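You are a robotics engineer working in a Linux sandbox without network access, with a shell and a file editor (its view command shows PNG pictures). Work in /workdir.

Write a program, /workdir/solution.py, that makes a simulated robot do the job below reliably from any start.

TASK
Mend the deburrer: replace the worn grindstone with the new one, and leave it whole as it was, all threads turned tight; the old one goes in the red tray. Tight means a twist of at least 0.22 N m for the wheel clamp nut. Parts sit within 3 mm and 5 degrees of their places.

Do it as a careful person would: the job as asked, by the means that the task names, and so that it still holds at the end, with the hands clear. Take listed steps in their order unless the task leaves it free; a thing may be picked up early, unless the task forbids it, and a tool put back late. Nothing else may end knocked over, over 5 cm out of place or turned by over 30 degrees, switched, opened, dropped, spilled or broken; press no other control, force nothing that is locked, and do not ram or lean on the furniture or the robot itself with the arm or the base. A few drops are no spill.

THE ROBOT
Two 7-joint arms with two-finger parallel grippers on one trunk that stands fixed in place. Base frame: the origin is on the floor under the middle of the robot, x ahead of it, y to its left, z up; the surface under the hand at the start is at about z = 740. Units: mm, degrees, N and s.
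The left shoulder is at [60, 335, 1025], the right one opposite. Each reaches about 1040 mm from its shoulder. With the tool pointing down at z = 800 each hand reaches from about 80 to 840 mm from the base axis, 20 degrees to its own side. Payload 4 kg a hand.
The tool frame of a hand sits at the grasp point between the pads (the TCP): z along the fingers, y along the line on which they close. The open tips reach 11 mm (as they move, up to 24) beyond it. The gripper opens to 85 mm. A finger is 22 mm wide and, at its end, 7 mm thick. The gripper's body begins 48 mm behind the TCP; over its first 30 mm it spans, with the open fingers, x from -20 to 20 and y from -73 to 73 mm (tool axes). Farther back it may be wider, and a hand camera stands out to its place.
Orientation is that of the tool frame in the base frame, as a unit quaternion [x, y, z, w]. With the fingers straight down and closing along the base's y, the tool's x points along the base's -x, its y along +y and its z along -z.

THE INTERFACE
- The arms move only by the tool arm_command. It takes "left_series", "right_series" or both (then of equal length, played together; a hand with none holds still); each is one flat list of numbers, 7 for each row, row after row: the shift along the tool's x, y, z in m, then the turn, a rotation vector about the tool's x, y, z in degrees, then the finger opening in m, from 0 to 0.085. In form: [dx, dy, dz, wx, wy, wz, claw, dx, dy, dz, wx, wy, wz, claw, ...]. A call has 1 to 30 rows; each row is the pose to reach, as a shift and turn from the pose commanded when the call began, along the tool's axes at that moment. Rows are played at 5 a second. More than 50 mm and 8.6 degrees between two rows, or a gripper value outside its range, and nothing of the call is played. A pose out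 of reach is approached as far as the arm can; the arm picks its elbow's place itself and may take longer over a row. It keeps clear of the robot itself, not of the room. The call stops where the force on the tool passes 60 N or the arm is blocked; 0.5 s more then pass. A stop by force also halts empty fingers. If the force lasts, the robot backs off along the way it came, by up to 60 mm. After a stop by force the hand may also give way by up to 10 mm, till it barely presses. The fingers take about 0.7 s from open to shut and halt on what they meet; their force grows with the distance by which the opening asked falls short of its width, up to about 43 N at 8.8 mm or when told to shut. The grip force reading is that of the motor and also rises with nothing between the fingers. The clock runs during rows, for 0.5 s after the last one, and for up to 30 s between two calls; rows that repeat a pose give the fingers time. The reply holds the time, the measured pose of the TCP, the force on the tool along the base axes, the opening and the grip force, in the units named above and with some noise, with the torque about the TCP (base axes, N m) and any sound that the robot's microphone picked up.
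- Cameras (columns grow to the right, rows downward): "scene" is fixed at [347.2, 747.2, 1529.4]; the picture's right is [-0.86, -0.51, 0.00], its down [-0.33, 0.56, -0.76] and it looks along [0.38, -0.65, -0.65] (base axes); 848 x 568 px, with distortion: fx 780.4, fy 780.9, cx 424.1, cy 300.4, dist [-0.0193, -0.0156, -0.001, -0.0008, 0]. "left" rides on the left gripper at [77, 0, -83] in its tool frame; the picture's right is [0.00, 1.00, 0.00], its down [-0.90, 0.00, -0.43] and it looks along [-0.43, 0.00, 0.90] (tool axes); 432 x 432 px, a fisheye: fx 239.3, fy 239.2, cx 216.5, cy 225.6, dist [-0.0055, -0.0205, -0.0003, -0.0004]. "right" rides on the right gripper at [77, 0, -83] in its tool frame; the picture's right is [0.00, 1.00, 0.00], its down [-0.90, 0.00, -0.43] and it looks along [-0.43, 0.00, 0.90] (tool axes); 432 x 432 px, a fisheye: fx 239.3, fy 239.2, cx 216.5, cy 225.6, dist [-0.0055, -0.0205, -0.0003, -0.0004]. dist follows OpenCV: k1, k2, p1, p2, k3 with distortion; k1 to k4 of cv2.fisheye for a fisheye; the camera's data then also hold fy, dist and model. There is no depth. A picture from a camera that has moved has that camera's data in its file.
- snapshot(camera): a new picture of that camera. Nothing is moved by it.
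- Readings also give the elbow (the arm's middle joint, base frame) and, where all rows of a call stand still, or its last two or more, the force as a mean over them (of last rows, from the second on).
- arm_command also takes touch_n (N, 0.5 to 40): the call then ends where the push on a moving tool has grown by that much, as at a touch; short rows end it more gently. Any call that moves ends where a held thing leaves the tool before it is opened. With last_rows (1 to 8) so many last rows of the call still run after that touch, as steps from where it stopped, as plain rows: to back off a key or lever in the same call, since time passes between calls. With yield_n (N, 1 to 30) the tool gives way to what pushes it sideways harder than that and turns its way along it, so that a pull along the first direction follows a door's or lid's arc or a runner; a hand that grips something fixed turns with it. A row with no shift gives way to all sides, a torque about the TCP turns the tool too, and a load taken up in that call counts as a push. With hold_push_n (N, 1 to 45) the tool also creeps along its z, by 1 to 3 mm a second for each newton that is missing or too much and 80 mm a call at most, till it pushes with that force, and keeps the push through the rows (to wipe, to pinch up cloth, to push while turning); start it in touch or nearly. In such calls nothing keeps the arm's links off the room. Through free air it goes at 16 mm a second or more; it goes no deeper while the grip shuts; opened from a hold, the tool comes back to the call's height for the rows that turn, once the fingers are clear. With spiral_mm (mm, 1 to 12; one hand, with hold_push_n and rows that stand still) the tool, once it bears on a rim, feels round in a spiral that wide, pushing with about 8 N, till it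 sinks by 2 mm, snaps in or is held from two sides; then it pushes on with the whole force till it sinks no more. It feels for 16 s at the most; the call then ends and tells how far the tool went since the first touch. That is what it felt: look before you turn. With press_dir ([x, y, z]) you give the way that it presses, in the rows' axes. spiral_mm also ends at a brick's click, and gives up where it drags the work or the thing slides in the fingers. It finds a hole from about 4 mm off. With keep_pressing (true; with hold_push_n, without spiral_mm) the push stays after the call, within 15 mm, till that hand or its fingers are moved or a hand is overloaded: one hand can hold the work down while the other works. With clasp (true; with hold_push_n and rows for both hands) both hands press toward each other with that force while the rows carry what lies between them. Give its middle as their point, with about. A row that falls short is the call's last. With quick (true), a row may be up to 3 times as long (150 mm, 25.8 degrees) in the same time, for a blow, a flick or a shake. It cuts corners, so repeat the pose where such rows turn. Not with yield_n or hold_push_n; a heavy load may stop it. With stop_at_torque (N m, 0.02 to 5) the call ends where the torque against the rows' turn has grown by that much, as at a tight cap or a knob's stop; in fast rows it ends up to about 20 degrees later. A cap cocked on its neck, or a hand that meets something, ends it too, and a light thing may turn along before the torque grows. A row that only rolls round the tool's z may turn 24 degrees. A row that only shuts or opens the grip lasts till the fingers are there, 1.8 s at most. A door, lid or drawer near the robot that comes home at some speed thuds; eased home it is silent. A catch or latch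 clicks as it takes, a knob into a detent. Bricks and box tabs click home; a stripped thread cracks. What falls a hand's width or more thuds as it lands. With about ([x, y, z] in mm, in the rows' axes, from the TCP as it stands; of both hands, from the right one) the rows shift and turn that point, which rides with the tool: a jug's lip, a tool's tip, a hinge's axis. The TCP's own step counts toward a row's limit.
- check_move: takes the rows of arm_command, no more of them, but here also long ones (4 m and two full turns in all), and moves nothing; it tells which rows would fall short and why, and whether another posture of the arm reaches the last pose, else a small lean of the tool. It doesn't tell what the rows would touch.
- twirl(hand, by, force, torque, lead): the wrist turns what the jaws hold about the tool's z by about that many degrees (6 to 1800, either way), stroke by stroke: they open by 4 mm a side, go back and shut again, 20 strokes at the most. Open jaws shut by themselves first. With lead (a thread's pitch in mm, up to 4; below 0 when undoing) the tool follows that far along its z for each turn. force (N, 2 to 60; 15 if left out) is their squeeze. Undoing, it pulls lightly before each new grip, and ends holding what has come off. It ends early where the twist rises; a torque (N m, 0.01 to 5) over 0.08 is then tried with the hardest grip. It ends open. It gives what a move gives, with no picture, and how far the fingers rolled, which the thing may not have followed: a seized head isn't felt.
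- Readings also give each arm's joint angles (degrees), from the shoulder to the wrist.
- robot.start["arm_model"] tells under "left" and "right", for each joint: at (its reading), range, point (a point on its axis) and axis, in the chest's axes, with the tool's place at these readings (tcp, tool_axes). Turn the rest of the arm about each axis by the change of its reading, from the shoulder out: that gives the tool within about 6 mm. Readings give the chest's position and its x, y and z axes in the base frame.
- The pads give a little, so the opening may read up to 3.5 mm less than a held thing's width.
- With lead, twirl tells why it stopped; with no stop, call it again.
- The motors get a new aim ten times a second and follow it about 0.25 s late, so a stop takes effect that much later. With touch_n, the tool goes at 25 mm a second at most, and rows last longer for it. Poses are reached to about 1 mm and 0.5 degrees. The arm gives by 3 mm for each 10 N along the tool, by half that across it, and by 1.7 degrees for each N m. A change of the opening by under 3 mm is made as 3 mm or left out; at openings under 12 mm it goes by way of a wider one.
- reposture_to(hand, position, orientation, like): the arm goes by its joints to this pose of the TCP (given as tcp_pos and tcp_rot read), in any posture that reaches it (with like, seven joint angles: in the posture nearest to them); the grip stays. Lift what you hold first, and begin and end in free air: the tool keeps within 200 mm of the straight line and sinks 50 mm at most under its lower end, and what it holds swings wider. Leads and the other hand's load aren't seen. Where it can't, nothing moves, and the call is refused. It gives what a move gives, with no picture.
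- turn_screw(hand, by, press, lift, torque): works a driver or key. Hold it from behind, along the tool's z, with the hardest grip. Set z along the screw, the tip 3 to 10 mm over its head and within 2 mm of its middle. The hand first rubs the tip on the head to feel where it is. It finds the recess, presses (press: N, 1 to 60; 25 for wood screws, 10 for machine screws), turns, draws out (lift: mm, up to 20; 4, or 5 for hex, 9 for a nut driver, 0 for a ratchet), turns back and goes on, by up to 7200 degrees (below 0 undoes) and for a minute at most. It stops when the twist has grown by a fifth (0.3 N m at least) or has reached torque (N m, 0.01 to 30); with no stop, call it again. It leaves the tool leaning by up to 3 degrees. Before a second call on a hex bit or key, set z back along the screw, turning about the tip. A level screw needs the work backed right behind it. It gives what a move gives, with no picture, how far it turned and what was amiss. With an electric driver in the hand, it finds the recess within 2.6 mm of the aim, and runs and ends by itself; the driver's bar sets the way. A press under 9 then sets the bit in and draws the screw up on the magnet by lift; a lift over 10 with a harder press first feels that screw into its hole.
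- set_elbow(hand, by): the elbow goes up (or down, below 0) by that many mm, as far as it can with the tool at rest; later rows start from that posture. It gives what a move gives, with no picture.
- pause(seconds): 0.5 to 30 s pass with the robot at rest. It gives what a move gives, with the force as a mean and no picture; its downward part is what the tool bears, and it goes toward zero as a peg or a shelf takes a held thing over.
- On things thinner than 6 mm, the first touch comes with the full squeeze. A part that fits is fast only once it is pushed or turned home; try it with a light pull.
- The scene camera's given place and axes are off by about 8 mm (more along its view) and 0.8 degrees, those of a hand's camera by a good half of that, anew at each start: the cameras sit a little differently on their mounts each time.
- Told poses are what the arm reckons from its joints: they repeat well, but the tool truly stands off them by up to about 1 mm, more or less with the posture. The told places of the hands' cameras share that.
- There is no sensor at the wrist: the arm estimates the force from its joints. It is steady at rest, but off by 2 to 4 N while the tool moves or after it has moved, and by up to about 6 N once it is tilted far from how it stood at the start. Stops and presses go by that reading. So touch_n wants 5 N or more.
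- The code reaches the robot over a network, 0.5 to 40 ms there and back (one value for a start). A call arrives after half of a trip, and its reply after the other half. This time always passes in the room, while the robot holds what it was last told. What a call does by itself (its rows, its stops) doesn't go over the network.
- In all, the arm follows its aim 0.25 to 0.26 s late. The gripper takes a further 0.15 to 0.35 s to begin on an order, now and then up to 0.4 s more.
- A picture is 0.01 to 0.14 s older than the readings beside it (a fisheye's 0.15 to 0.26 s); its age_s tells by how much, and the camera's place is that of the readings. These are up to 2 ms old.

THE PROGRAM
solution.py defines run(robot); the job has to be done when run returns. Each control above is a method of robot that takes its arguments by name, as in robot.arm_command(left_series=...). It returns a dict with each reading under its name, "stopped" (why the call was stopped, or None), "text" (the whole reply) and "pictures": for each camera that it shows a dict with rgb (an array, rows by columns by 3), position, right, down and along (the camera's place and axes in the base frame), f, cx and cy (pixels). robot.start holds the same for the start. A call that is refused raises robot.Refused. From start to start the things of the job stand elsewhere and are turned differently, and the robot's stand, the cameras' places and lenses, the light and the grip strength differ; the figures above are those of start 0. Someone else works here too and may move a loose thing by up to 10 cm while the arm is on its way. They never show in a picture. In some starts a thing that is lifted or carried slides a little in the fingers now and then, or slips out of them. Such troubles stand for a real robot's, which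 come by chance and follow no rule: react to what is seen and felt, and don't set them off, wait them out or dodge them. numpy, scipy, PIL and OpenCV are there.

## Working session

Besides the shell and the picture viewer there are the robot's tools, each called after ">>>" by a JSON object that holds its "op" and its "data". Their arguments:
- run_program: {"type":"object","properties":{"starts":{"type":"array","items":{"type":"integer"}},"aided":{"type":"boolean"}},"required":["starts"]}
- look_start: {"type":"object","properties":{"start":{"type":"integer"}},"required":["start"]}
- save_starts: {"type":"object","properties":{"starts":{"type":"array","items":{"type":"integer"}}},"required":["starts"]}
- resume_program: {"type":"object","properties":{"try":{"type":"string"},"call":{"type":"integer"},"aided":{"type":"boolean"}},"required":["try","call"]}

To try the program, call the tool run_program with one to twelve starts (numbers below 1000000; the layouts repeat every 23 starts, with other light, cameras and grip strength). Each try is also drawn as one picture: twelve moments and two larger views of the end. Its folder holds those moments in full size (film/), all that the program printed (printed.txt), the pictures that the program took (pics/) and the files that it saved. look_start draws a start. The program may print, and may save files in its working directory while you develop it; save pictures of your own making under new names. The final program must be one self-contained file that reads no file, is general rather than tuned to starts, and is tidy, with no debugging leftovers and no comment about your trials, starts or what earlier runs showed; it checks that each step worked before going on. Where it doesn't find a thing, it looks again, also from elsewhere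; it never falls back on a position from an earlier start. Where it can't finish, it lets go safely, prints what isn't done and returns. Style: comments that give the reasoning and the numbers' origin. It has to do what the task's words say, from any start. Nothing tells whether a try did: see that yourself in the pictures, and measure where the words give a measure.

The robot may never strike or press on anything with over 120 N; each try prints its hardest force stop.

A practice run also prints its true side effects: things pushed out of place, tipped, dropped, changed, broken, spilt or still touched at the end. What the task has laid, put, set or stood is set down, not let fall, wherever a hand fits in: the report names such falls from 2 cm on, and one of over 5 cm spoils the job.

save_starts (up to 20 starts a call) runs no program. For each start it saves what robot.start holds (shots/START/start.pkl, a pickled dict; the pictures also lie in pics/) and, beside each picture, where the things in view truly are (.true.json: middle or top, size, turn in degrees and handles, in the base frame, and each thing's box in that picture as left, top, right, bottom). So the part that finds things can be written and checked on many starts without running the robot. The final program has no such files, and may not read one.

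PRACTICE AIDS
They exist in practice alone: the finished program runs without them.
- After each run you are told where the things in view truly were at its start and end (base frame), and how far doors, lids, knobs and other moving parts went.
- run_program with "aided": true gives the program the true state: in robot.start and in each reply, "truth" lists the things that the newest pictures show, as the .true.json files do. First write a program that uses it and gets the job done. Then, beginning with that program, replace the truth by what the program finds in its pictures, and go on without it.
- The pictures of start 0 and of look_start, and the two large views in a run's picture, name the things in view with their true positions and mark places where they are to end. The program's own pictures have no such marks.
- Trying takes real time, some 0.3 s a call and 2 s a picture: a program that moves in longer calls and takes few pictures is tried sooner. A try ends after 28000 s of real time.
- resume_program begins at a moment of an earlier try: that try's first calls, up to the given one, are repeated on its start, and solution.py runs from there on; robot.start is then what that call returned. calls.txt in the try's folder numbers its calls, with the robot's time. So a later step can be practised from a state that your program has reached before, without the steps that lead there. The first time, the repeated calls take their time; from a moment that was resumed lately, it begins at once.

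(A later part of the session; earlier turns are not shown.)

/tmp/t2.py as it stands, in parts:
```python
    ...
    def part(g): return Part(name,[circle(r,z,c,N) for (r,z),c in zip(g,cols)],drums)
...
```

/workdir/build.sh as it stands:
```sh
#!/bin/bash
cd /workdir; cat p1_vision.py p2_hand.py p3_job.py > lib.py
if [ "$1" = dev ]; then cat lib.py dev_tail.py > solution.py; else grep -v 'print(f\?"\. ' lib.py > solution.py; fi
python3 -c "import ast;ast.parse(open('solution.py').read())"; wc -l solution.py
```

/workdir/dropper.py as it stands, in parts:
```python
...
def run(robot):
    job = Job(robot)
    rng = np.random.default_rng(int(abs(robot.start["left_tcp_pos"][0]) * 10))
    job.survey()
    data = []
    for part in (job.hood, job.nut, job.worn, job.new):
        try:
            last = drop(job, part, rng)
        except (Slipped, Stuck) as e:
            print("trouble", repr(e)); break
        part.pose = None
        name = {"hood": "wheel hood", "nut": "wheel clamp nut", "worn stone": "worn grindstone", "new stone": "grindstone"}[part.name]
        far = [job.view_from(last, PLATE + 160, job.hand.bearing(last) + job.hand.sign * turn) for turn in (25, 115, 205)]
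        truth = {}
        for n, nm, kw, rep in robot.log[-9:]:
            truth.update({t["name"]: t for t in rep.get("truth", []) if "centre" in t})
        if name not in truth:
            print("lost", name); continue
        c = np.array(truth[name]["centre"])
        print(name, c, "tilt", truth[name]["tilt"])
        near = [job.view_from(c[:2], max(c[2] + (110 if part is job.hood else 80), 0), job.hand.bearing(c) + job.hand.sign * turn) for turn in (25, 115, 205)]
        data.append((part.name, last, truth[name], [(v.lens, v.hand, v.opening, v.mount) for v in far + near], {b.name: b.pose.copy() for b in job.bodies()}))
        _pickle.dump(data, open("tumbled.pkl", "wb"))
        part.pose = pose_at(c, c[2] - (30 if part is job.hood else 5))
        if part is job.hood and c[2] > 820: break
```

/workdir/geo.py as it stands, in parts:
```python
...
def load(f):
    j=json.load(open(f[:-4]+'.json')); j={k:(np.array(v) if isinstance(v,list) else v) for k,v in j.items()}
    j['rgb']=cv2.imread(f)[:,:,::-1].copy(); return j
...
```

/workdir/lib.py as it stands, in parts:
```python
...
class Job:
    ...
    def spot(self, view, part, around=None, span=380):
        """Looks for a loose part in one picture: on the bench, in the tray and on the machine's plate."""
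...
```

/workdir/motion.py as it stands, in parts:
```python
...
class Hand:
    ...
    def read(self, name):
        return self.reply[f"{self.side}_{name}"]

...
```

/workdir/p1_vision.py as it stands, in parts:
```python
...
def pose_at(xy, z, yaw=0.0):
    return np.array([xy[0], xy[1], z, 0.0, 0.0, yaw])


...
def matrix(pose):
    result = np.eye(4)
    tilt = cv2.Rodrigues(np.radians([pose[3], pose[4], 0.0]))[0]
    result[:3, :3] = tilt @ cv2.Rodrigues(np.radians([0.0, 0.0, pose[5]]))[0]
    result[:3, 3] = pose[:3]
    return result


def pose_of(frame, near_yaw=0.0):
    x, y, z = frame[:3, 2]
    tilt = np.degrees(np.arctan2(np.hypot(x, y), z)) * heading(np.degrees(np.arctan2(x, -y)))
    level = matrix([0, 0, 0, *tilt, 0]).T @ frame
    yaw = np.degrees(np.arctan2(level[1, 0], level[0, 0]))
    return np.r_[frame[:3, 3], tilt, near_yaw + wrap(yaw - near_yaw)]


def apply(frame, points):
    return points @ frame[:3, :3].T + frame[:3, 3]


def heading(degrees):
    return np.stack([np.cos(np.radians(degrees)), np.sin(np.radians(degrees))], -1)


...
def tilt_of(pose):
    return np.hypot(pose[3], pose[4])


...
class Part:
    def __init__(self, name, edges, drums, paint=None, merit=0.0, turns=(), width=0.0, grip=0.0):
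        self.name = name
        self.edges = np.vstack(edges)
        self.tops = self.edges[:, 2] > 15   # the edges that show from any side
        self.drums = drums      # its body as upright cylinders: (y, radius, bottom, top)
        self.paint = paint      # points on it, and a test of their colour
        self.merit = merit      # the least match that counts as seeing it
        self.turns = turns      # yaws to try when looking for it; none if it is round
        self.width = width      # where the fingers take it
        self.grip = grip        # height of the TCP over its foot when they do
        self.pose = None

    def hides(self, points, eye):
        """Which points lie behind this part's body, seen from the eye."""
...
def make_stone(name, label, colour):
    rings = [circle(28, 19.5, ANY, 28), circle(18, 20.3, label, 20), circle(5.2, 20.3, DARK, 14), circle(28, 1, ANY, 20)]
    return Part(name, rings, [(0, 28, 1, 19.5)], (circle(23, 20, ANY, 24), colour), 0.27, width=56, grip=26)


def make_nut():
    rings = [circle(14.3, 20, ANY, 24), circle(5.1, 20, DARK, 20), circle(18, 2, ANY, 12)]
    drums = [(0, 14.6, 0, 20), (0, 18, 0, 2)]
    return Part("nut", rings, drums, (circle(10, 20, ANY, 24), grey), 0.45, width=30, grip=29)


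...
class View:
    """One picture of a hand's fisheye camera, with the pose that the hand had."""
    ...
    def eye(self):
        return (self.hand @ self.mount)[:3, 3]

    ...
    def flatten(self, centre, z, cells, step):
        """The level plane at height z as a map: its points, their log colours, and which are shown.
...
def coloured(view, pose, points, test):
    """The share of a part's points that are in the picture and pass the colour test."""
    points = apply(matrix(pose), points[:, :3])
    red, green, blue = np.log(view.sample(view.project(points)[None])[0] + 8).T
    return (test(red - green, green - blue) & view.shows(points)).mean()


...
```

View /tmp/a.png

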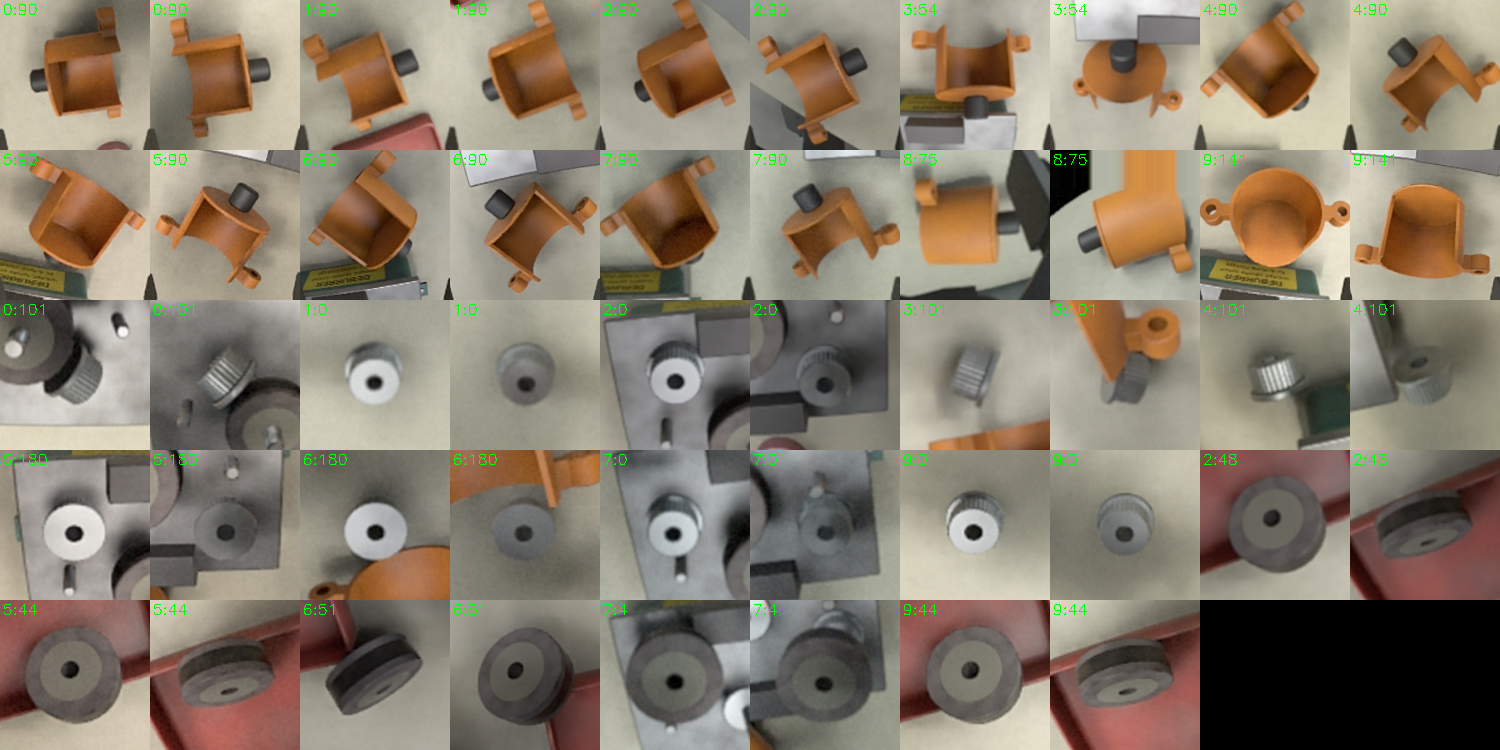

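```bash
cd /workdir
cat > tumble.py <<'E'
from p1_vision import *

class EdgeMap:
    """The way of the edges in one picture, drawn on a level plane; angles are doubled, so their sense drops out."""

    def __init__(self, view, centre, span):
        self.eye, self.z = view.eye.astype(np.float32), centre[2]
        self.step = (self.eye[2] - self.z) / view.lens["f"]
        grid, colours, shown = view.flatten(centre, self.z, int(span / self.step), self.step)
        self.corner = grid[0, 0, :2].astype(np.float32)
        x, y = np.gradient(colours, axis=(0, 1))
        weight = shown / ((x * x + y * y).sum(2) + 0.035 ** 2)
        self.sharp = (np.dstack([(y * y - x * x).sum(2), -2 * (x * y).sum(2)]) * weight[..., None]).astype(np.float32)
        self.colours, self.shown = colours, shown

    def blur(self, by):
        self.ways = cv2.GaussianBlur(self.sharp, (0, 0), by / self.step)

    def cells(self, rays):
        scale = (self.z - self.eye[2]) / rays[2]
        return [((self.eye[i] + rays[i] * scale - self.corner[i]) / self.step).astype(np.float32) for i in (1, 0)]

    def match(self, contour, centres, axes):
        """How well a round part's contour lies on edges, for each of these middles and axes."""
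        points, tangents, sighted = contour
        to_eye = self.eye - centres
        up = (to_eye * axes).sum(1, keepdims=True)
        toward = unit(to_eye - up * axes)
        basis = np.stack([toward, np.cross(axes, toward), axes], 2).transpose(1, 0, 2)
        rays, runs = basis @ points.T - to_eye.T[..., None], basis @ tangents.T
        x, y = runs[:2] - runs[2] * rays[:2] / rays[2]
        ways = cv2.remap(self.ways, *self.cells(rays), cv2.INTER_LINEAR)
        weights = sighted[np.round(np.degrees(np.arccos(up[:, 0] / np.linalg.norm(to_eye, axis=1) * 0.9999))).astype(int)]
        return (weights * (ways[..., 0] * (x * x - y * y) + ways[..., 1] * 2 * x * y) / (x * x + y * y + 0.05)).sum(1)


def unit(vectors):
    return vectors / (np.linalg.norm(vectors, axis=-1, keepdims=True) + 1e-9)


def contour_of(part):
    rows = []
    drums = [drum[1:] for drum in part.drums if drum[0] == 0]
    rings = [(r, z) for r, *ends in drums for z in ends] + part.marks
    spacing = drums[0][0] / 3
    for radius, z in rings:
        angles = np.linspace(0, 360, max(8, int(2 * np.pi * radius / spacing)), endpoint=False)
        rows += [(*(radius * heading(a)), z, *heading(a + 90), 0) for a in angles]
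    for radius, bottom, top in drums:
        rows += [(0, side * radius, z, 0, 0, 1) for side in (-1, 1) for z in np.arange(bottom + spacing / 2, top, spacing * .7)]
    rows = np.array(rows, np.float32)
    body = Part(part.name, [part.edges], [(0, *drum) for drum in drums]); body.pose = np.zeros(6)
    middle = np.array([0, 0, part.middle], np.float32)
    sighted = np.array([~body.hides(rows[:, :3], middle + 250 * np.array([np.sin(a), 1e-3, np.cos(a)])) for a in np.radians(np.arange(181))])
    return rows[:, :3] - middle, rows[:, 3:], (sighted / (sighted.sum(1, keepdims=True) + 10)).astype(np.float32)


def depth_below(part, axes):
    """How far the part reaches below its middle."""
    rise = axes[:, 2]
    return np.max([r * np.sqrt(1 - np.minimum(rise ** 2, 1)) - (z - part.middle) * rise for y, r, *ends in part.drums if y == 0 for z in ends], 0)


def locate(views, part, around, span, floor, rng, N=60000, verbose=False):
    maps = [EdgeMap(view, around, span * 1.3 + 70) for view in views]
    contour = contour_of(part)
    size = part.drums[0][1]
    spots = np.c_[around[:2] + rng.uniform(-span, span, (N * 5, 2)), np.zeros(N * 5)].astype(np.float32)
    spots[:, 2] = floor(spots) + 0.7 * size
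    likely = np.zeros(len(spots))
    for m in maps:
        rg, gb = m.colours[..., 0] - m.colours[..., 1], m.colours[..., 1] - m.colours[..., 2]
        paint = cv2.GaussianBlur((part.paint[1](rg, gb) & m.shown).astype(np.float32), (0, 0), 0.5 * size / m.step)
        busy = cv2.GaussianBlur(np.linalg.norm(m.sharp, axis=2), (0, 0), 0.5 * size / m.step)
        u, v = m.cells((spots - m.eye).T)
        likely += cv2.remap(np.minimum(paint, 0.4) * np.minimum(busy, 0.3), u.reshape(-1, 1000), v.reshape(-1, 1000), cv2.INTER_LINEAR).ravel()
    centres = spots[np.argsort(-likely * rng.uniform(0.7, 1, len(spots)))[:N]]
    axes = unit(rng.normal(size=centres.shape)).astype(np.float32)
    centres[:, 2] = floor(centres) + depth_below(part, axes) + np.maximum(rng.uniform(-40, 30, len(centres)), 0)
    keep = 1500
    for blur in np.array([0.16, 0.11, 0.08, 0.055, 0.04, 0.03]) * size + 0.3:
        for m in maps: m.blur(blur)
        score = np.concatenate([np.mean([m.match(contour, centres[i:i + 2000], axes[i:i + 2000]) for m in maps], 0) for i in range(0, len(centres), 2000)])
        score -= 0.02 * np.maximum(floor(centres) + depth_below(part, axes) - centres[:, 2] - 2, 0)
        order = np.argsort(-score)
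        cell = np.round(np.c_[centres / (3 * blur), axes * size / (6 * blur)][order]).astype(int)
        first = np.sort(np.unique(cell, axis=0, return_index=True)[1])[:keep]
        best = order[first]
        top = score[best[0]], centres[best[0]], axes[best[0]]
        if verbose: print(blur, top)
        copies = 10
        jitter = (np.arange(len(best) * copies) % copies > 0)[:, None]
        centres = (np.repeat(centres[best], copies, 0) + jitter * rng.normal(0, 0.8 * blur, (len(best) * copies, 3))).astype(np.float32)
        axes = unit(np.repeat(axes[best], copies, 0) + jitter * rng.normal(0, 1.3 * blur / size, (len(best) * copies, 3))).astype(np.float32)
        keep = int(keep * 0.6)
    return top + ([m.match(contour, top[1][None], top[2][None])[0] for m in maps],)


def make(name):
    p = {'hood': make_hood, 'nut': make_nut, 'worn stone': lambda: make_stone("worn stone", (0.6, 0.75, 0), grey), 'new stone': lambda: make_stone("new stone", (0, 0.85, 0.5), pink)}[name]()
    p.middle = 43 if name == 'hood' else 10
    p.marks = [] if name == 'hood' else [(5.1, 0), (5.1, 20)] + ([(18, 0), (18, 20)] if 'stone' in name else [])
    return p
E
cat > t10.py <<'E'
from tumble import *
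import pickle,time,sys
D=pickle.load(open('tumbled.pkl','rb'))
for run,name,last,t,V,B in D:
    if len(sys.argv)>1 and sys.argv[1] not in name: continue
    views=[View(l,pose_of(h),o,m) for l,h,o,m in V]; part=make(name); c=np.array(t['centre'],float)
    def floor(P):
        m,tr=B['machine'],B['tray']
        return np.where((abs(P[:,0]-m[0]-2.5)<78)&(abs(P[:,1]-m[1])<85),810,np.where((abs(P[:,0]-tr[0])<60)&(abs(P[:,1]-tr[1])<75),744,740))
    rng=np.random.default_rng(0); t0=time.time()
    out=f"{run} {name[:4]} t{t['tilt']:3} d{np.hypot(*(c[:2]-last)):4.0f}"
    for vs,around,span,N in ((views[:3],np.r_[last,780],170,60000),(views[3:],c+[6,-5,0],25,20000)):
        s,C,A,each=locate(vs,part,around,span,floor,rng,N)
        tilt=np.degrees(np.arccos(A[2])); 
        if 'stone' in name: tilt=min(tilt,180-tilt)
        out+=f" | {s:.2f} e{np.linalg.norm(C-c):4.0f} t{tilt:4.0f} {min(each):.2f}"
    print(out,f"{time.time()-t0:.0f}s")
E
python3 t10.py | sort -k2,2 -s
```

```text
0 hood t 90 d  51 | 0.24 e   5 t  87 0.21 | 0.27 e   4 t  89 0.22 1s
1 hood t 90 d 320 | 0.20 e 349 t  81 0.04 | 0.27 e   4 t  91 0.25 1s
2 hood t 90 d 287 | 0.21 e 345 t 122 0.12 | 0.25 e   4 t  91 0.19 1s
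3 hood t 54 d  43 | 0.32 e   5 t  56 0.26 | 0.30 e   2 t  53 0.26 1s
4 hood t 90 d  72 | 0.31 e   5 t  90 0.29 | 0.34 e   1 t  87 0.27 1s
5 hood t 90 d  93 | 0.24 e   8 t  88 0.20 | 0.27 e   1 t  92 0.21 1s
6 hood t 90 d  52 | 0.29 e   3 t  94 0.25 | 0.25 e   2 t  91 0.20 1s
7 hood t 90 d  15 | 0.30 e   6 t  90 0.20 | 0.30 e   2 t  90 0.26 1s
8 hood t 75 d 293 | 0.25 e 222 t  75 0.09 | 0.20 e  13 t  82 0.13 1s
9 hood t141 d  44 | 0.40 e   3 t 139 0.39 | 0.39 e   2 t 139 0.38 1s
0 new  t  0 d   5 | 0.62 e   1 t   3 0.61 | 0.53 e   2 t   5 0.50 1s
1 new  t  0 d   4 | 0.61 e   1 t   4 0.60 | 0.55 e   2 t   3 0.53 1s
2 new  t  0 d  15 | 0.62 e   3 t   3 0.62 | 0.53 e   3 t   4 0.52 1s
3 new  t  0 d   3 | 0.62 e   1 t   4 0.59 | 0.57 e   1 t   1 0.52 1s
4 new  t  0 d  18 | 0.62 e   4 t   6 0.61 | 0.54 e   2 t   5 0.50 1s
5 new  t  0 d   3 | 0.62 e   0 t   5 0.60 | 0.53 e   1 t   4 0.49 1s
6 new  t  0 d   2 | 0.61 e   3 t   6 0.57 | 0.52 e   1 t   3 0.52 1s
9 new  t  0 d  38 | 0.61 e   3 t   3 0.60 | 0.53 e   1 t   0 0.50 1s
0 nut t101 d  35 | 0.40 e   1 t  97 0.26 | 0.31 e   1 t  95 0.28 1s
1 nut t  0 d  10 | 0.54 e   1 t   4 0.42 | 0.54 e   1 t   3 0.49 2s
2 nut t  0 d  11 | 0.62 e 154 t 167 0.60 | 0.40 e   2 t  10 0.33 2s
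3 nut t101 d 133 | 0.45 e   6 t  12 0.39 | 0.31 e   2 t 101 0.25 2s
4 nut t101 d 114 | 0.45 e   6 t 166 0.42 | 0.30 e   1 t 100 0.22 2s
5 nut t180 d  18 | 0.46 e   2 t 176 0.45 | 0.39 e   1 t 175 0.33 1s
6 nut t180 d 100 | 0.68 e   3 t 171 0.68 | 0.39 e   2 t 171 0.32 2s
7 nut t  0 d   1 | 0.55 e   2 t   4 0.49 | 0.43 e   1 t   5 0.24 2s
9 nut t  0 d  16 | 0.59 e   1 t   1 0.59 | 0.50 e   1 t   2 0.48 2s
0 worn t  0 d 224 | 0.34 e 236 t  61 0.17 | 0.46 e   1 t   1 0.37 1s
1 worn t  0 d   1 | 0.52 e   1 t   2 0.46 | 0.46 e   2 t   2 0.42 1s
2 worn t 48 d   7 | 0.48 e   2 t  42 0.44 | 0.43 e   2 t  50 0.37 1s
3 worn t  0 d   2 | 0.63 e   1 t   6 0.59 | 0.52 e   1 t   5 0.44 1s
4 worn t  0 d   1 | 0.62 e 189 t   2 0.61 | 0.44 e   2 t   4 0.39 1s
5 worn t 44 d   4 | 0.50 e   2 t  40 0.47 | 0.42 e   1 t  42 0.42 1s
6 worn t 51 d 126 | 0.53 e   2 t  50 0.51 | 0.44 e   1 t  51 0.41 1s
7 worn t  4 d  23 | 0.53 e   1 t   9 0.53 | 0.49 e   1 t   3 0.44 1s
9 worn t 44 d   3 | 0.50 e   0 t  42 0.46 | 0.43 e   2 t  45 0.38 1s
```

```bash
cd /workdir && cat > p1b_tumbled.py <<'E'


# ---------------------------------------------------------------- seeing a part that has tumbled
# A part that has slipped may lie any way round. Only its round body is matched then,
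# so a middle and an axis place it, and thousands of those can be tried at once.

def unit(vectors):
    return vectors / (np.linalg.norm(vectors, axis=-1, keepdims=True) + 1e-9)


class Outline:
    """Points and tangents on a part's round body, from its middle, with the eye on the +x side."""

    def __init__(self, part):
        drums = [drum for drum in part.drums if drum[0] == 0]
        self.size, self.middle = drums[0][1], max(drum[3] for drum in drums) / 2
        self.rims = np.array([(radius, z - self.middle) for _, radius, *ends in drums for z in ends])
        gap = self.size / 3
        rings = [*self.rims, *product(part.marks, (-self.middle, self.middle))]
        rows = [(*(radius * heading(angle)), z, *heading(angle + 90), 0) for radius, z in rings
                for angle in np.linspace(0, 360, max(8, int(2 * np.pi * radius / gap)), endpoint=False)]
        rows += [(0, side * radius, z - self.middle, 0, 0, 1) for _, radius, bottom, top in drums
                 for side in (-1, 1) for z in np.arange(bottom + gap / 2, top, 0.7 * gap)]
        self.points, self.tangents = np.hsplit(np.array(rows, np.float32), 2)
        # For each degree between the axis and the line of sight: the weights of the points in sight.
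        body = Part(part.name, [part.edges], drums)
        body.pose = pose_at((0, 0), -self.middle)
        sighted = np.array([~body.hides(self.points, 250 * np.array([x, 1e-3, z])) for z, x in heading(np.arange(181))])
        self.weights = (sighted / (sighted.sum(1, keepdims=True) + 10)).astype(np.float32)

    def depth(self, axes):
        """How far the body reaches below its middle."""
        rise = axes[:, 2:].clip(-1, 1)
        return (self.rims[:, 0] * np.sqrt(1 - rise ** 2) - self.rims[:, 1] * rise).max(1)


class EdgeMap:
    """The way that the edges of a picture run, drawn on a level plane. Angles are doubled, so their sense drops out."""

    def __init__(self, view, centre, span):
        self.eye, self.z = view.eye.astype(np.float32), centre[2]
        self.step = (self.eye[2] - self.z) / view.lens["f"]
        grid, self.colours, self.shown = view.flatten(centre, self.z, int(span / self.step), self.step)
        self.corner = grid[0, 0]
        x, y = np.gradient(self.colours, axis=(0, 1))
        weight = self.shown / ((x * x + y * y).sum(2) + 0.035 ** 2)
        self.ways = np.dstack([(y * y - x * x).sum(2) * weight, -2 * (x * y).sum(2) * weight, self.shown])

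    def blurred(self, layers, by):
        return cv2.GaussianBlur(layers.astype(np.float32), (0, 0), by / self.step)

    def sample(self, layers, rays):
        scale = (self.z - self.eye[2]) / rays[2]
        column, row = (((self.eye[i] - self.corner[i] + rays[i] * scale) / self.step).astype(np.float32) for i in (1, 0))
        return cv2.remap(layers, column, row, cv2.INTER_LINEAR)

    def promise(self, part, size, spots):
        """How far the picture has both edges and the part's colour round each spot."""
        paint = part.paint[1](*-np.diff(self.colours, axis=2).transpose(2, 0, 1)) & self.shown
        busy = np.linalg.norm(self.ways[..., :2], axis=2)
        both = self.blurred(paint, size / 2).clip(0, 0.4) * self.blurred(busy, size / 2).clip(0, 0.3)
        return self.sample(both, (spots - self.eye).T.reshape(3, -1, 1000)).ravel()

    def match(self, outline, ways, middles, axes):
        """For each middle and axis: how well the outline lies on edges, and how much of it is in the picture."""
        to_eye = self.eye - middles
        up = (unit(to_eye) * axes).sum(1).clip(-1, 1)
        toward = unit(unit(to_eye) - up[:, None] * axes)
        basis = np.stack([toward.T, np.cross(axes, toward).T, axes.T], 2)
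        rays, runs = basis @ outline.points.T - to_eye.T[..., None], basis @ outline.tangents.T
        x, y = runs[:2] - runs[2] * rays[:2] / rays[2]
        cosine, sine, shown = self.sample(ways, rays).transpose(2, 0, 1)
        agreement = (cosine * (x * x - y * y) + sine * 2 * x * y) / (x * x + y * y + 0.05)
        weights = outline.weights[np.degrees(np.arccos(up)).round().astype(int)]
        return np.stack([(weights * agreement).sum(1), (weights * shown).sum(1) / weights.sum(1)])


def locate(views, part, around, span, floor, allowed):
    """The best match within span of the point, and its pose: random guesses, of which the best are varied ever more finely.

    The functions tell the height of the floor under points, and at which the part's middle may be."""
    outline, random = Outline(part), np.random.default_rng(0)
    size = outline.size
    maps = [EdgeMap(view, around, 1.2 * span + 3 * size) for view in views]
    spots = np.c_[around[:2] + random.uniform(-span, span, (300000, 2)), np.zeros(300000)]
    spots[:, 2] = floor(spots) + 0.7 * size
    promise = sum(edges.promise(part, size, spots) for edges in maps) * allowed(spots)
    middles = spots[np.argsort(-promise * random.uniform(0.7, 1, len(spots)))[:30000 if span > 100 else 200000:1 if span > 100 else 7]]
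    axes = unit(random.normal(size=middles.shape))
    middles[:, 2] = floor(middles) + outline.depth(axes) + random.uniform(-40, 35, len(axes)).clip(0)
    for blur, keep in zip(np.geomspace(0.16, 0.022, 8) * size + 0.2, np.geomspace(1500, 100, 8).astype(int)):
        middles, axes = middles.astype(np.float32), axes.astype(np.float32)
        total, seen = sum(edges.match(outline, edges.blurred(edges.ways, blur), middles, axes) for edges in maps)
        sunk = (floor(middles) + outline.depth(axes) - middles[:, 2] - 2).clip(0)
        scores = (total / np.maximum(seen, 2.5) - 0.02 * sunk) * allowed(middles)
        order = np.argsort(-scores)
        score, middle, axis = scores[order[0]], middles[order[0]], axes[order[0]]
        # One guess is kept of those that are alike, so that the runners-up live on.
        kinds = np.round(np.c_[middles, axes * size / 2][order] / (3 * blur))
        best = order[np.sort(np.unique(kinds, axis=0, return_index=True)[1])[:keep]].repeat(10)
        change = random.normal(0, blur, (2, len(best), 3)) * (np.arange(len(best)) % 10 > 0)[:, None]
        middles, axes = middles[best] + 0.7 * change[0], unit(axes[best] + 1.2 * change[1] / size)
    if len(part.drums) == 1 and axis[2] < 0:    # a stone is the same on both faces
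        axis = -axis
    return score, np.r_[middle - outline.middle * axis, tilt_to(axis), 0]
E
python3 - <<'E'
p=open('/workdir/p1_vision.py').read()
def rep(a,b,cnt=1):
    global p
    assert p.count(a)==cnt,(a,p.count(a))
    p=p.replace(a,b)
rep('''def pose_of(frame, near_yaw=0.0):
    x, y, z = frame[:3, 2]
    tilt = np.degrees(np.arctan2(np.hypot(x, y), z)) * heading(np.degrees(np.arctan2(x, -y)))
''','''def tilt_to(axis):
    x, y, z = axis
    return np.degrees(np.arctan2(np.hypot(x, y), z)) * heading(np.degrees(np.arctan2(x, -y)))


def pose_of(frame, near_yaw=0.0):
    tilt = tilt_to(frame[:3, 2])
''')
rep("merit=0.0, turns=(), width=0.0, grip=0.0):","merit=0.0, turns=(), marks=(), width=0.0, grip=0.0):")
rep('''        self.width = width ''','''        self.marks = marks      # radii of the rings that both its faces show
        self.width = width ''')
rep("0.27, width=56, grip=26)","0.27, marks=(5.2, 18), width=56, grip=26)")
rep("0.45, width=30, grip=29)","0.45, marks=(5.1,), width=30, grip=29)")
open('/workdir/p1_vision.py','w').write(p)
E
sed -i 's/cat p1_vision.py p2_hand.py/cat p1_vision.py p1b_tumbled.py p2_hand.py/' build.sh; ./build.sh dev
cat > t10.py <<'E'
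from lib import *
import pickle,time,sys,glob
D=pickle.load(open('tumbled.pkl','rb'))
def make(name): return {'hood': make_hood, 'nut': make_nut, 'worn stone': lambda: make_stone("worn stone", (0.6, 0.75, 0), grey), 'new stone': lambda: make_stone("new stone", (0, 0.85, 0.5), pink)}[name]()
for run,name,last,t,V,B in D:
    if len(sys.argv)>1 and sys.argv[1] not in name: continue
    views=[View(l,pose_of(h),o,m) for l,h,o,m in V]; part=make(name); c=np.array(t['centre'],float)
    def floor(P):
        m,tr=B['machine'],B['tray']
        return np.where((abs(P[:,0]-m[0]-2.5)<78)&(abs(P[:,1]-m[1])<85),810,np.where((abs(P[:,0]-tr[0])<60)&(abs(P[:,1]-tr[1])<75),744,740))
    def allowed(P,extra=()):
        ok=np.ones(len(P),bool)
        for n,p in B.items():
            if n not in('machine','tray'): ok&=np.hypot(*(P[:,:2]-p[:2]).T)>{'hood':40,'nut':14}.get(n,20)
        for q in extra: ok&=np.hypot(*(P[:,:2]-q[:2]).T)>{'hood':70,'nut':25}.get(name,40)
        return ok
    t0=time.time()
    out=f"{run} {name[:4]} t{t['tilt']:3} d{np.hypot(*(c[:2]-last)):4.0f}"
    for vs,around,span,al in ((views[:3],np.r_[last,780],330,allowed),(views[3:],c+[6,-5,0],25,allowed),(views[3:],c+[6,-5,0],110,lambda P:allowed(P,[c]))):
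        s,part.pose=locate(vs,part,around,span,floor,al)
        C=apply(matrix(part.pose),np.array([0,0,43 if name=='hood' else 10.]))
        out+=f" | {s:.2f} e{np.linalg.norm(C-c):4.0f} t{tilt_of(part.pose):4.0f} p{np.mean([coloured(v,part.pose,*part.paint) for v in vs]):.1f}"
    print(out,f"{time.time()-t0:.0f}s")
E
python3 t10.py | sort -k2,2 -s
```

```text
1350 solution.py
0 hood t 90 d  51 | 0.34 e   2 t  91 p0.7 | 0.34 e   2 t  89 p0.9 | 0.14 e  95 t  38 p0.0 4s
1 hood t 90 d 320 | 0.38 e   2 t  94 p0.6 | 0.34 e   1 t  92 p0.9 | 0.22 e  95 t 116 p0.0 4s
2 hood t 90 d 287 | 0.42 e   2 t  93 p0.8 | 0.36 e   2 t  90 p0.8 | 0.19 e 126 t  88 p0.0 4s
3 hood t 54 d  43 | 0.38 e   3 t  54 p0.9 | 0.34 e   1 t  52 p0.8 | 0.16 e  72 t 119 p0.2 4s
4 hood t 90 d  72 | 0.33 e   3 t  93 p0.9 | 0.38 e   2 t  89 p1.0 | 0.19 e  86 t 140 p0.0 4s
5 hood t 90 d  93 | 0.34 e   1 t  88 p0.9 | 0.35 e   1 t  90 p0.9 | 0.16 e  84 t  66 p0.0 4s
6 hood t 90 d  52 | 0.30 e  10 t  90 p0.8 | 0.29 e   2 t  89 p0.9 | 0.19 e  91 t 109 p0.0 4s
7 hood t 90 d  15 | 0.38 e   2 t  91 p1.0 | 0.37 e   1 t  90 p0.9 | 0.18 e  79 t 129 p0.1 4s
8 hood t 75 d 293 | 0.26 e  11 t  83 p0.6 | 0.27 e   9 t  86 p0.7 | 0.17 e  77 t  89 p0.3 4s
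9 hood t141 d  44 | 0.44 e   2 t 141 p1.0 | 0.42 e   2 t 141 p1.0 | 0.14 e  78 t 116 p0.3 4s
0 new  t  0 d   5 | 0.64 e   1 t   1 p1.0 | 0.60 e   2 t   1 p1.0 | 0.15 e  59 t  83 p0.1 4s
1 new  t  0 d   4 | 0.65 e   3 t   3 p1.0 | 0.59 e   1 t   1 p1.0 | 0.16 e  45 t  80 p0.2 4s
2 new  t  0 d  15 | 0.66 e   3 t   1 p1.0 | 0.61 e   2 t   4 p1.0 | 0.33 e 151 t  55 p0.6 4s
3 new  t  0 d   3 | 0.37 e 189 t  57 p1.0 | 0.24 e  20 t  15 p0.7 | 0.26 e 100 t  81 p0.0 4s
4 new  t  0 d  18 | 0.66 e   3 t   7 p1.0 | 0.61 e   2 t   2 p1.0 | 0.26 e  88 t  56 p0.0 4s
5 new  t  0 d   3 | 0.66 e   2 t   2 p1.0 | 0.60 e   3 t   2 p1.0 | 0.14 e  46 t  80 p0.2 3s
6 new  t  0 d   2 | 0.62 e   3 t   4 p1.0 | 0.59 e   1 t   4 p1.0 | 0.31 e 110 t  70 p1.0 4s
9 new  t  0 d  38 | 0.66 e   2 t   2 p1.0 | 0.59 e   1 t   2 p1.0 | 0.13 e  47 t  81 p0.2 4s
0 nut t101 d  35 | 0.46 e 209 t  79 p0.8 | 0.34 e   1 t 103 p1.0 | 0.36 e  88 t  72 p0.8 4s
1 nut t  0 d  10 | 0.55 e   3 t   6 p1.0 | 0.60 e   1 t   2 p1.0 | 0.33 e 121 t  99 p0.9 4s
2 nut t  0 d  11 | 0.53 e   3 t   7 p1.0 | 0.47 e   2 t   4 p1.0 | 0.34 e 126 t  64 p0.0 4s
3 nut t101 d 133 | 0.47 e   5 t  14 p1.0 | 0.34 e   1 t 101 p1.0 | 0.34 e  91 t  58 p0.8 3s
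4 nut t101 d 114 | 0.46 e   5 t 164 p1.0 | 0.31 e   1 t 100 p1.0 | 0.31 e 123 t 109 p1.0 4s
5 nut t180 d  18 | 0.49 e   2 t 169 p1.0 | 0.41 e   1 t 179 p1.0 | 0.35 e 134 t  65 p0.0 4s
6 nut t180 d 100 | 0.71 e   4 t 167 p1.0 | 0.42 e   2 t 176 p1.0 | 0.26 e  99 t  59 p0.8 4s
7 nut t  0 d   1 | 0.54 e   2 t   6 p1.0 | 0.46 e   1 t   7 p1.0 | 0.33 e 126 t 116 p1.0 4s
9 nut t  0 d  16 | 0.61 e   4 t   0 p1.0 | 0.55 e   1 t   2 p1.0 | 0.24 e 152 t  44 p0.7 4s
0 worn t  0 d 224 | 0.70 e   2 t   1 p1.0 | 0.58 e   2 t   2 p0.6 | 0.21 e  48 t  52 p0.9 4s
1 worn t  0 d   1 | 0.54 e   2 t   2 p1.0 | 0.51 e   1 t   4 p1.0 | 0.29 e 138 t  55 p0.2 3s
2 worn t 48 d   7 | 0.54 e   3 t  47 p0.8 | 0.49 e   2 t  48 p0.8 | 0.30 e  88 t  59 p0.9 4s
3 worn t  0 d   2 | 0.67 e   2 t   3 p1.0 | 0.58 e   1 t   5 p1.0 | 0.33 e 108 t  73 p0.7 4s
4 worn t  0 d   1 | 0.58 e   2 t   2 p1.0 | 0.50 e   1 t   3 p1.0 | 0.27 e  81 t  65 p0.8 4s
5 worn t 44 d   4 | 0.55 e   1 t  40 p0.8 | 0.50 e   2 t  44 p0.9 | 0.29 e  95 t  56 p0.5 4s
6 worn t 51 d 126 | 0.58 e   2 t  48 p1.0 | 0.51 e   2 t  50 p1.0 | 0.31 e  97 t  59 p0.9 4s
7 worn t  4 d  23 | 0.58 e   2 t   6 p1.0 | 0.56 e   1 t   4 p1.0 | 0.31 e 113 t  68 p0.1 4s
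9 worn t 44 d   3 | 0.54 e   2 t  41 p0.9 | 0.49 e   2 t  42 p0.8 | 0.30 e  59 t  82 p0.4 4s
```

```bash
cd /workdir && python3 - <<'E'
p=open('p1b_tumbled.py').read()
def rep(a,b,cnt=1):
    global p
    assert p.count(a)==cnt,(a,p.count(a))
    p=p.replace(a,b)
i=p.index("        # For each degree"); j=p.index("    def depth")
p=p[:i]+'''        # For each degree between the axis and the line of sight: the points in sight, by the side that they show on.
        body = Part(part.name, [part.edges], drums)
        body.pose = pose_at((0, 0), -self.middle)
        self.weights = np.zeros((181, 4, len(rows)), np.float32)
        for weights, (z, x) in zip(self.weights, heading(np.arange(181))):
            sides = np.argmax(heading([0, 90, 180, 270]) @ np.array([[-z, 0, x], [0, 1, 0]]) @ self.points.T, 0)
            weights[sides, np.arange(len(rows))] = ~body.hides(self.points, 250 * np.array([x, 1e-3, z]))
        self.weights /= self.weights.sum(2, keepdims=True) + 2.5

'''+p[j:]
rep('''        return np.stack([(weights * agreement).sum(1), (weights * shown).sum(1) / weights.sum(1)])
''','''        sides, shown = np.einsum("nsp,knp->ksn", weights, np.stack([agreement, shown]))
        # The worst side counts for half, or any straight edge would pass for a part on its side.
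        return np.stack([(sides.mean(0) + sides.min(0)) / 2, shown.sum(0) / weights.sum((1, 2))])
''')
rep('''    spots = np.c_[around[:2] + random.uniform(-span, span, (300000, 2)), np.zeros(300000)]
''','''    spots = around[:3] + random.uniform(-span, span, (1000 * max(30, int(span)), 3))
''')
rep("[:30000 if span > 100 else 200000:1 if span > 100 else 7]]","[:30000]]")
open('p1b_tumbled.py','w').write(p)
p=open('t10.py').read()
rep('''ok&=np.hypot(*(P[:,:2]-p[:2]).T)>{'hood':40,'nut':14}.get(n,20)''','''ok&=np.linalg.norm(P-p[:3]-[0,0,35 if n=='hood' else 8],axis=1)>{'hood':40,'nut':14}.get(n,16)''')
rep('''f" | {s:.2f} e{np.linalg.norm(C-c):4.0f} t{tilt_of(part.pose):4.0f} p''','''f"|{s:.2f} e{np.linalg.norm(C-c):.0f} t{tilt_of(part.pose):.0f} p''')
rep("print(out,","print(out.replace('  ',' '),")
open('t10.py','w').write(p)
E
./build.sh dev; python3 t10.py | sort -k2,2 -s
```

```text
1355 solution.py
0 hood t 90 d 51|0.15 e8 t143 p0.7|0.23 e1 t92 p1.0|0.07 e85 t59 p0.0 4s
1 hood t 90 d 320|0.24 e8 t86 p0.6|0.24 e1 t93 p0.9|0.17 e96 t116 p0.0 4s
2 hood t 90 d 287|0.26 e2 t92 p0.8|0.25 e2 t89 p0.8|0.13 e127 t96 p0.0 5s
3 hood t 54 d 43|0.25 e5 t55 p0.9|0.22 e2 t52 p0.9|0.10 e97 t94 p0.1 4s
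4 hood t 90 d 72|0.25 e2 t88 p0.9|0.28 e2 t90 p1.0|0.12 e100 t61 p0.0 4s
5 hood t 90 d 93|0.18 e26 t145 p0.7|0.27 e2 t91 p0.9|0.10 e93 t134 p0.0 4s
6 hood t 90 d 52|0.20 e25 t89 p0.0|0.24 e1 t91 p0.9|0.09 e104 t108 p0.1 4s
7 hood t 90 d 15|0.26 e4 t90 p1.0|0.26 e1 t87 p0.9|0.12 e100 t110 p0.0 4s
8 hood t 75 d 293|0.17 e288 t15 p0.0|0.15 e14 t150 p0.5|0.08 e77 t90 p0.5 4s
9 hood t141 d 44|0.37 e2 t139 p1.0|0.36 e2 t140 p1.0|0.08 e80 t139 p0.1 4s
0 new t 0 d  5|0.64 e1 t3 p1.0|0.57 e2 t3 p1.0|0.10 e59 t81 p0.1 4s
1 new t 0 d  4|0.62 e2 t9 p1.0|0.56 e2 t2 p1.0|0.08 e101 t55 p0.0 4s
2 new t 0 d 15|0.65 e2 t2 p1.0|0.59 e2 t2 p1.0|0.19 e123 t67 p1.0 4s
3 new t 0 d  3|0.63 e2 t7 p1.0|0.59 e1 t3 p1.0|0.23 e120 t55 p0.0 4s
4 new t 0 d 18|0.64 e2 t5 p1.0|0.58 e2 t3 p1.0|0.21 e94 t66 p0.0 4s
5 new t 0 d  3|0.64 e1 t5 p1.0|0.56 e2 t4 p1.0|0.06 e47 t77 p0.1 4s
6 new t 0 d  2|0.65 e1 t4 p1.0|0.59 e1 t1 p1.0|0.20 e118 t70 p0.0 4s
9 new t 0 d 38|0.63 e1 t2 p1.0|0.57 e1 t1 p1.0|0.06 e47 t80 p0.2 4s
0 nut t101 d 35|0.38 e210 t78 p0.8|0.27 e2 t89 p1.0|0.20 e120 t106 p1.0 4s
1 nut t 0 d 10|0.52 e2 t4 p1.0|0.55 e2 t4 p1.0|0.18 e125 t106 p0.8 4s
2 nut t 0 d 11|0.47 e3 t3 p1.0|0.44 e3 t5 p1.0|0.22 e133 t157 p0.5 4s
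3 nut t101 d 133|0.39 e3 t17 p1.0|0.30 e1 t101 p1.0|0.20 e124 t99 p1.0 5s
4 nut t101 d 114|0.38 e2 t154 p1.0|0.27 e1 t97 p1.0|0.23 e113 t127 p0.8 4s
5 nut t180 d 18|0.45 e0 t177 p1.0|0.38 e2 t176 p1.0|0.20 e60 t17 p1.0 4s
6 nut t180 d 100|0.69 e4 t166 p1.0|0.40 e2 t177 p1.0|0.18 e55 t94 p0.3 4s
7 nut t 0 d  1|0.55 e0 t5 p1.0|0.42 e1 t11 p1.0|0.24 e59 t12 p1.0 4s
9 nut t 0 d 16|0.58 e2 t1 p1.0|0.51 e0 t2 p1.0|0.18 e153 t96 p0.6 4s
0 worn t 0 d 224|0.68 e1 t1 p1.0|0.45 e3 t2 p0.6|0.14 e52 t17 p0.7 4s
1 worn t 0 d  1|0.48 e1 t12 p1.0|0.46 e2 t4 p1.0|0.20 e84 t65 p1.0 5s
2 worn t 48 d  7|0.51 e4 t45 p0.7|0.45 e2 t45 p0.8|0.18 e75 t52 p0.2 5s
3 worn t 0 d  2|0.65 e1 t4 p1.0|0.56 e1 t2 p1.0|0.26 e107 t59 p1.0 5s
4 worn t 0 d  1|0.50 e1 t4 p1.0|0.44 e1 t3 p1.0|0.20 e122 t67 p0.9 4s
5 worn t 44 d  4|0.54 e2 t43 p0.8|0.46 e1 t47 p1.0|0.16 e89 t46 p0.6 4s
6 worn t 51 d 126|0.51 e4 t52 p1.0|0.43 e2 t51 p1.0|0.26 e95 t62 p0.9 4s
7 worn t 4 d 23|0.57 e2 t4 p1.0|0.51 e1 t3 p1.0|0.22 e129 t70 p0.1 4s
9 worn t 44 d  3|0.51 e2 t38 p0.8|0.45 e1 t42 p0.9|0.21 e125 t60 p0.7 4s
```

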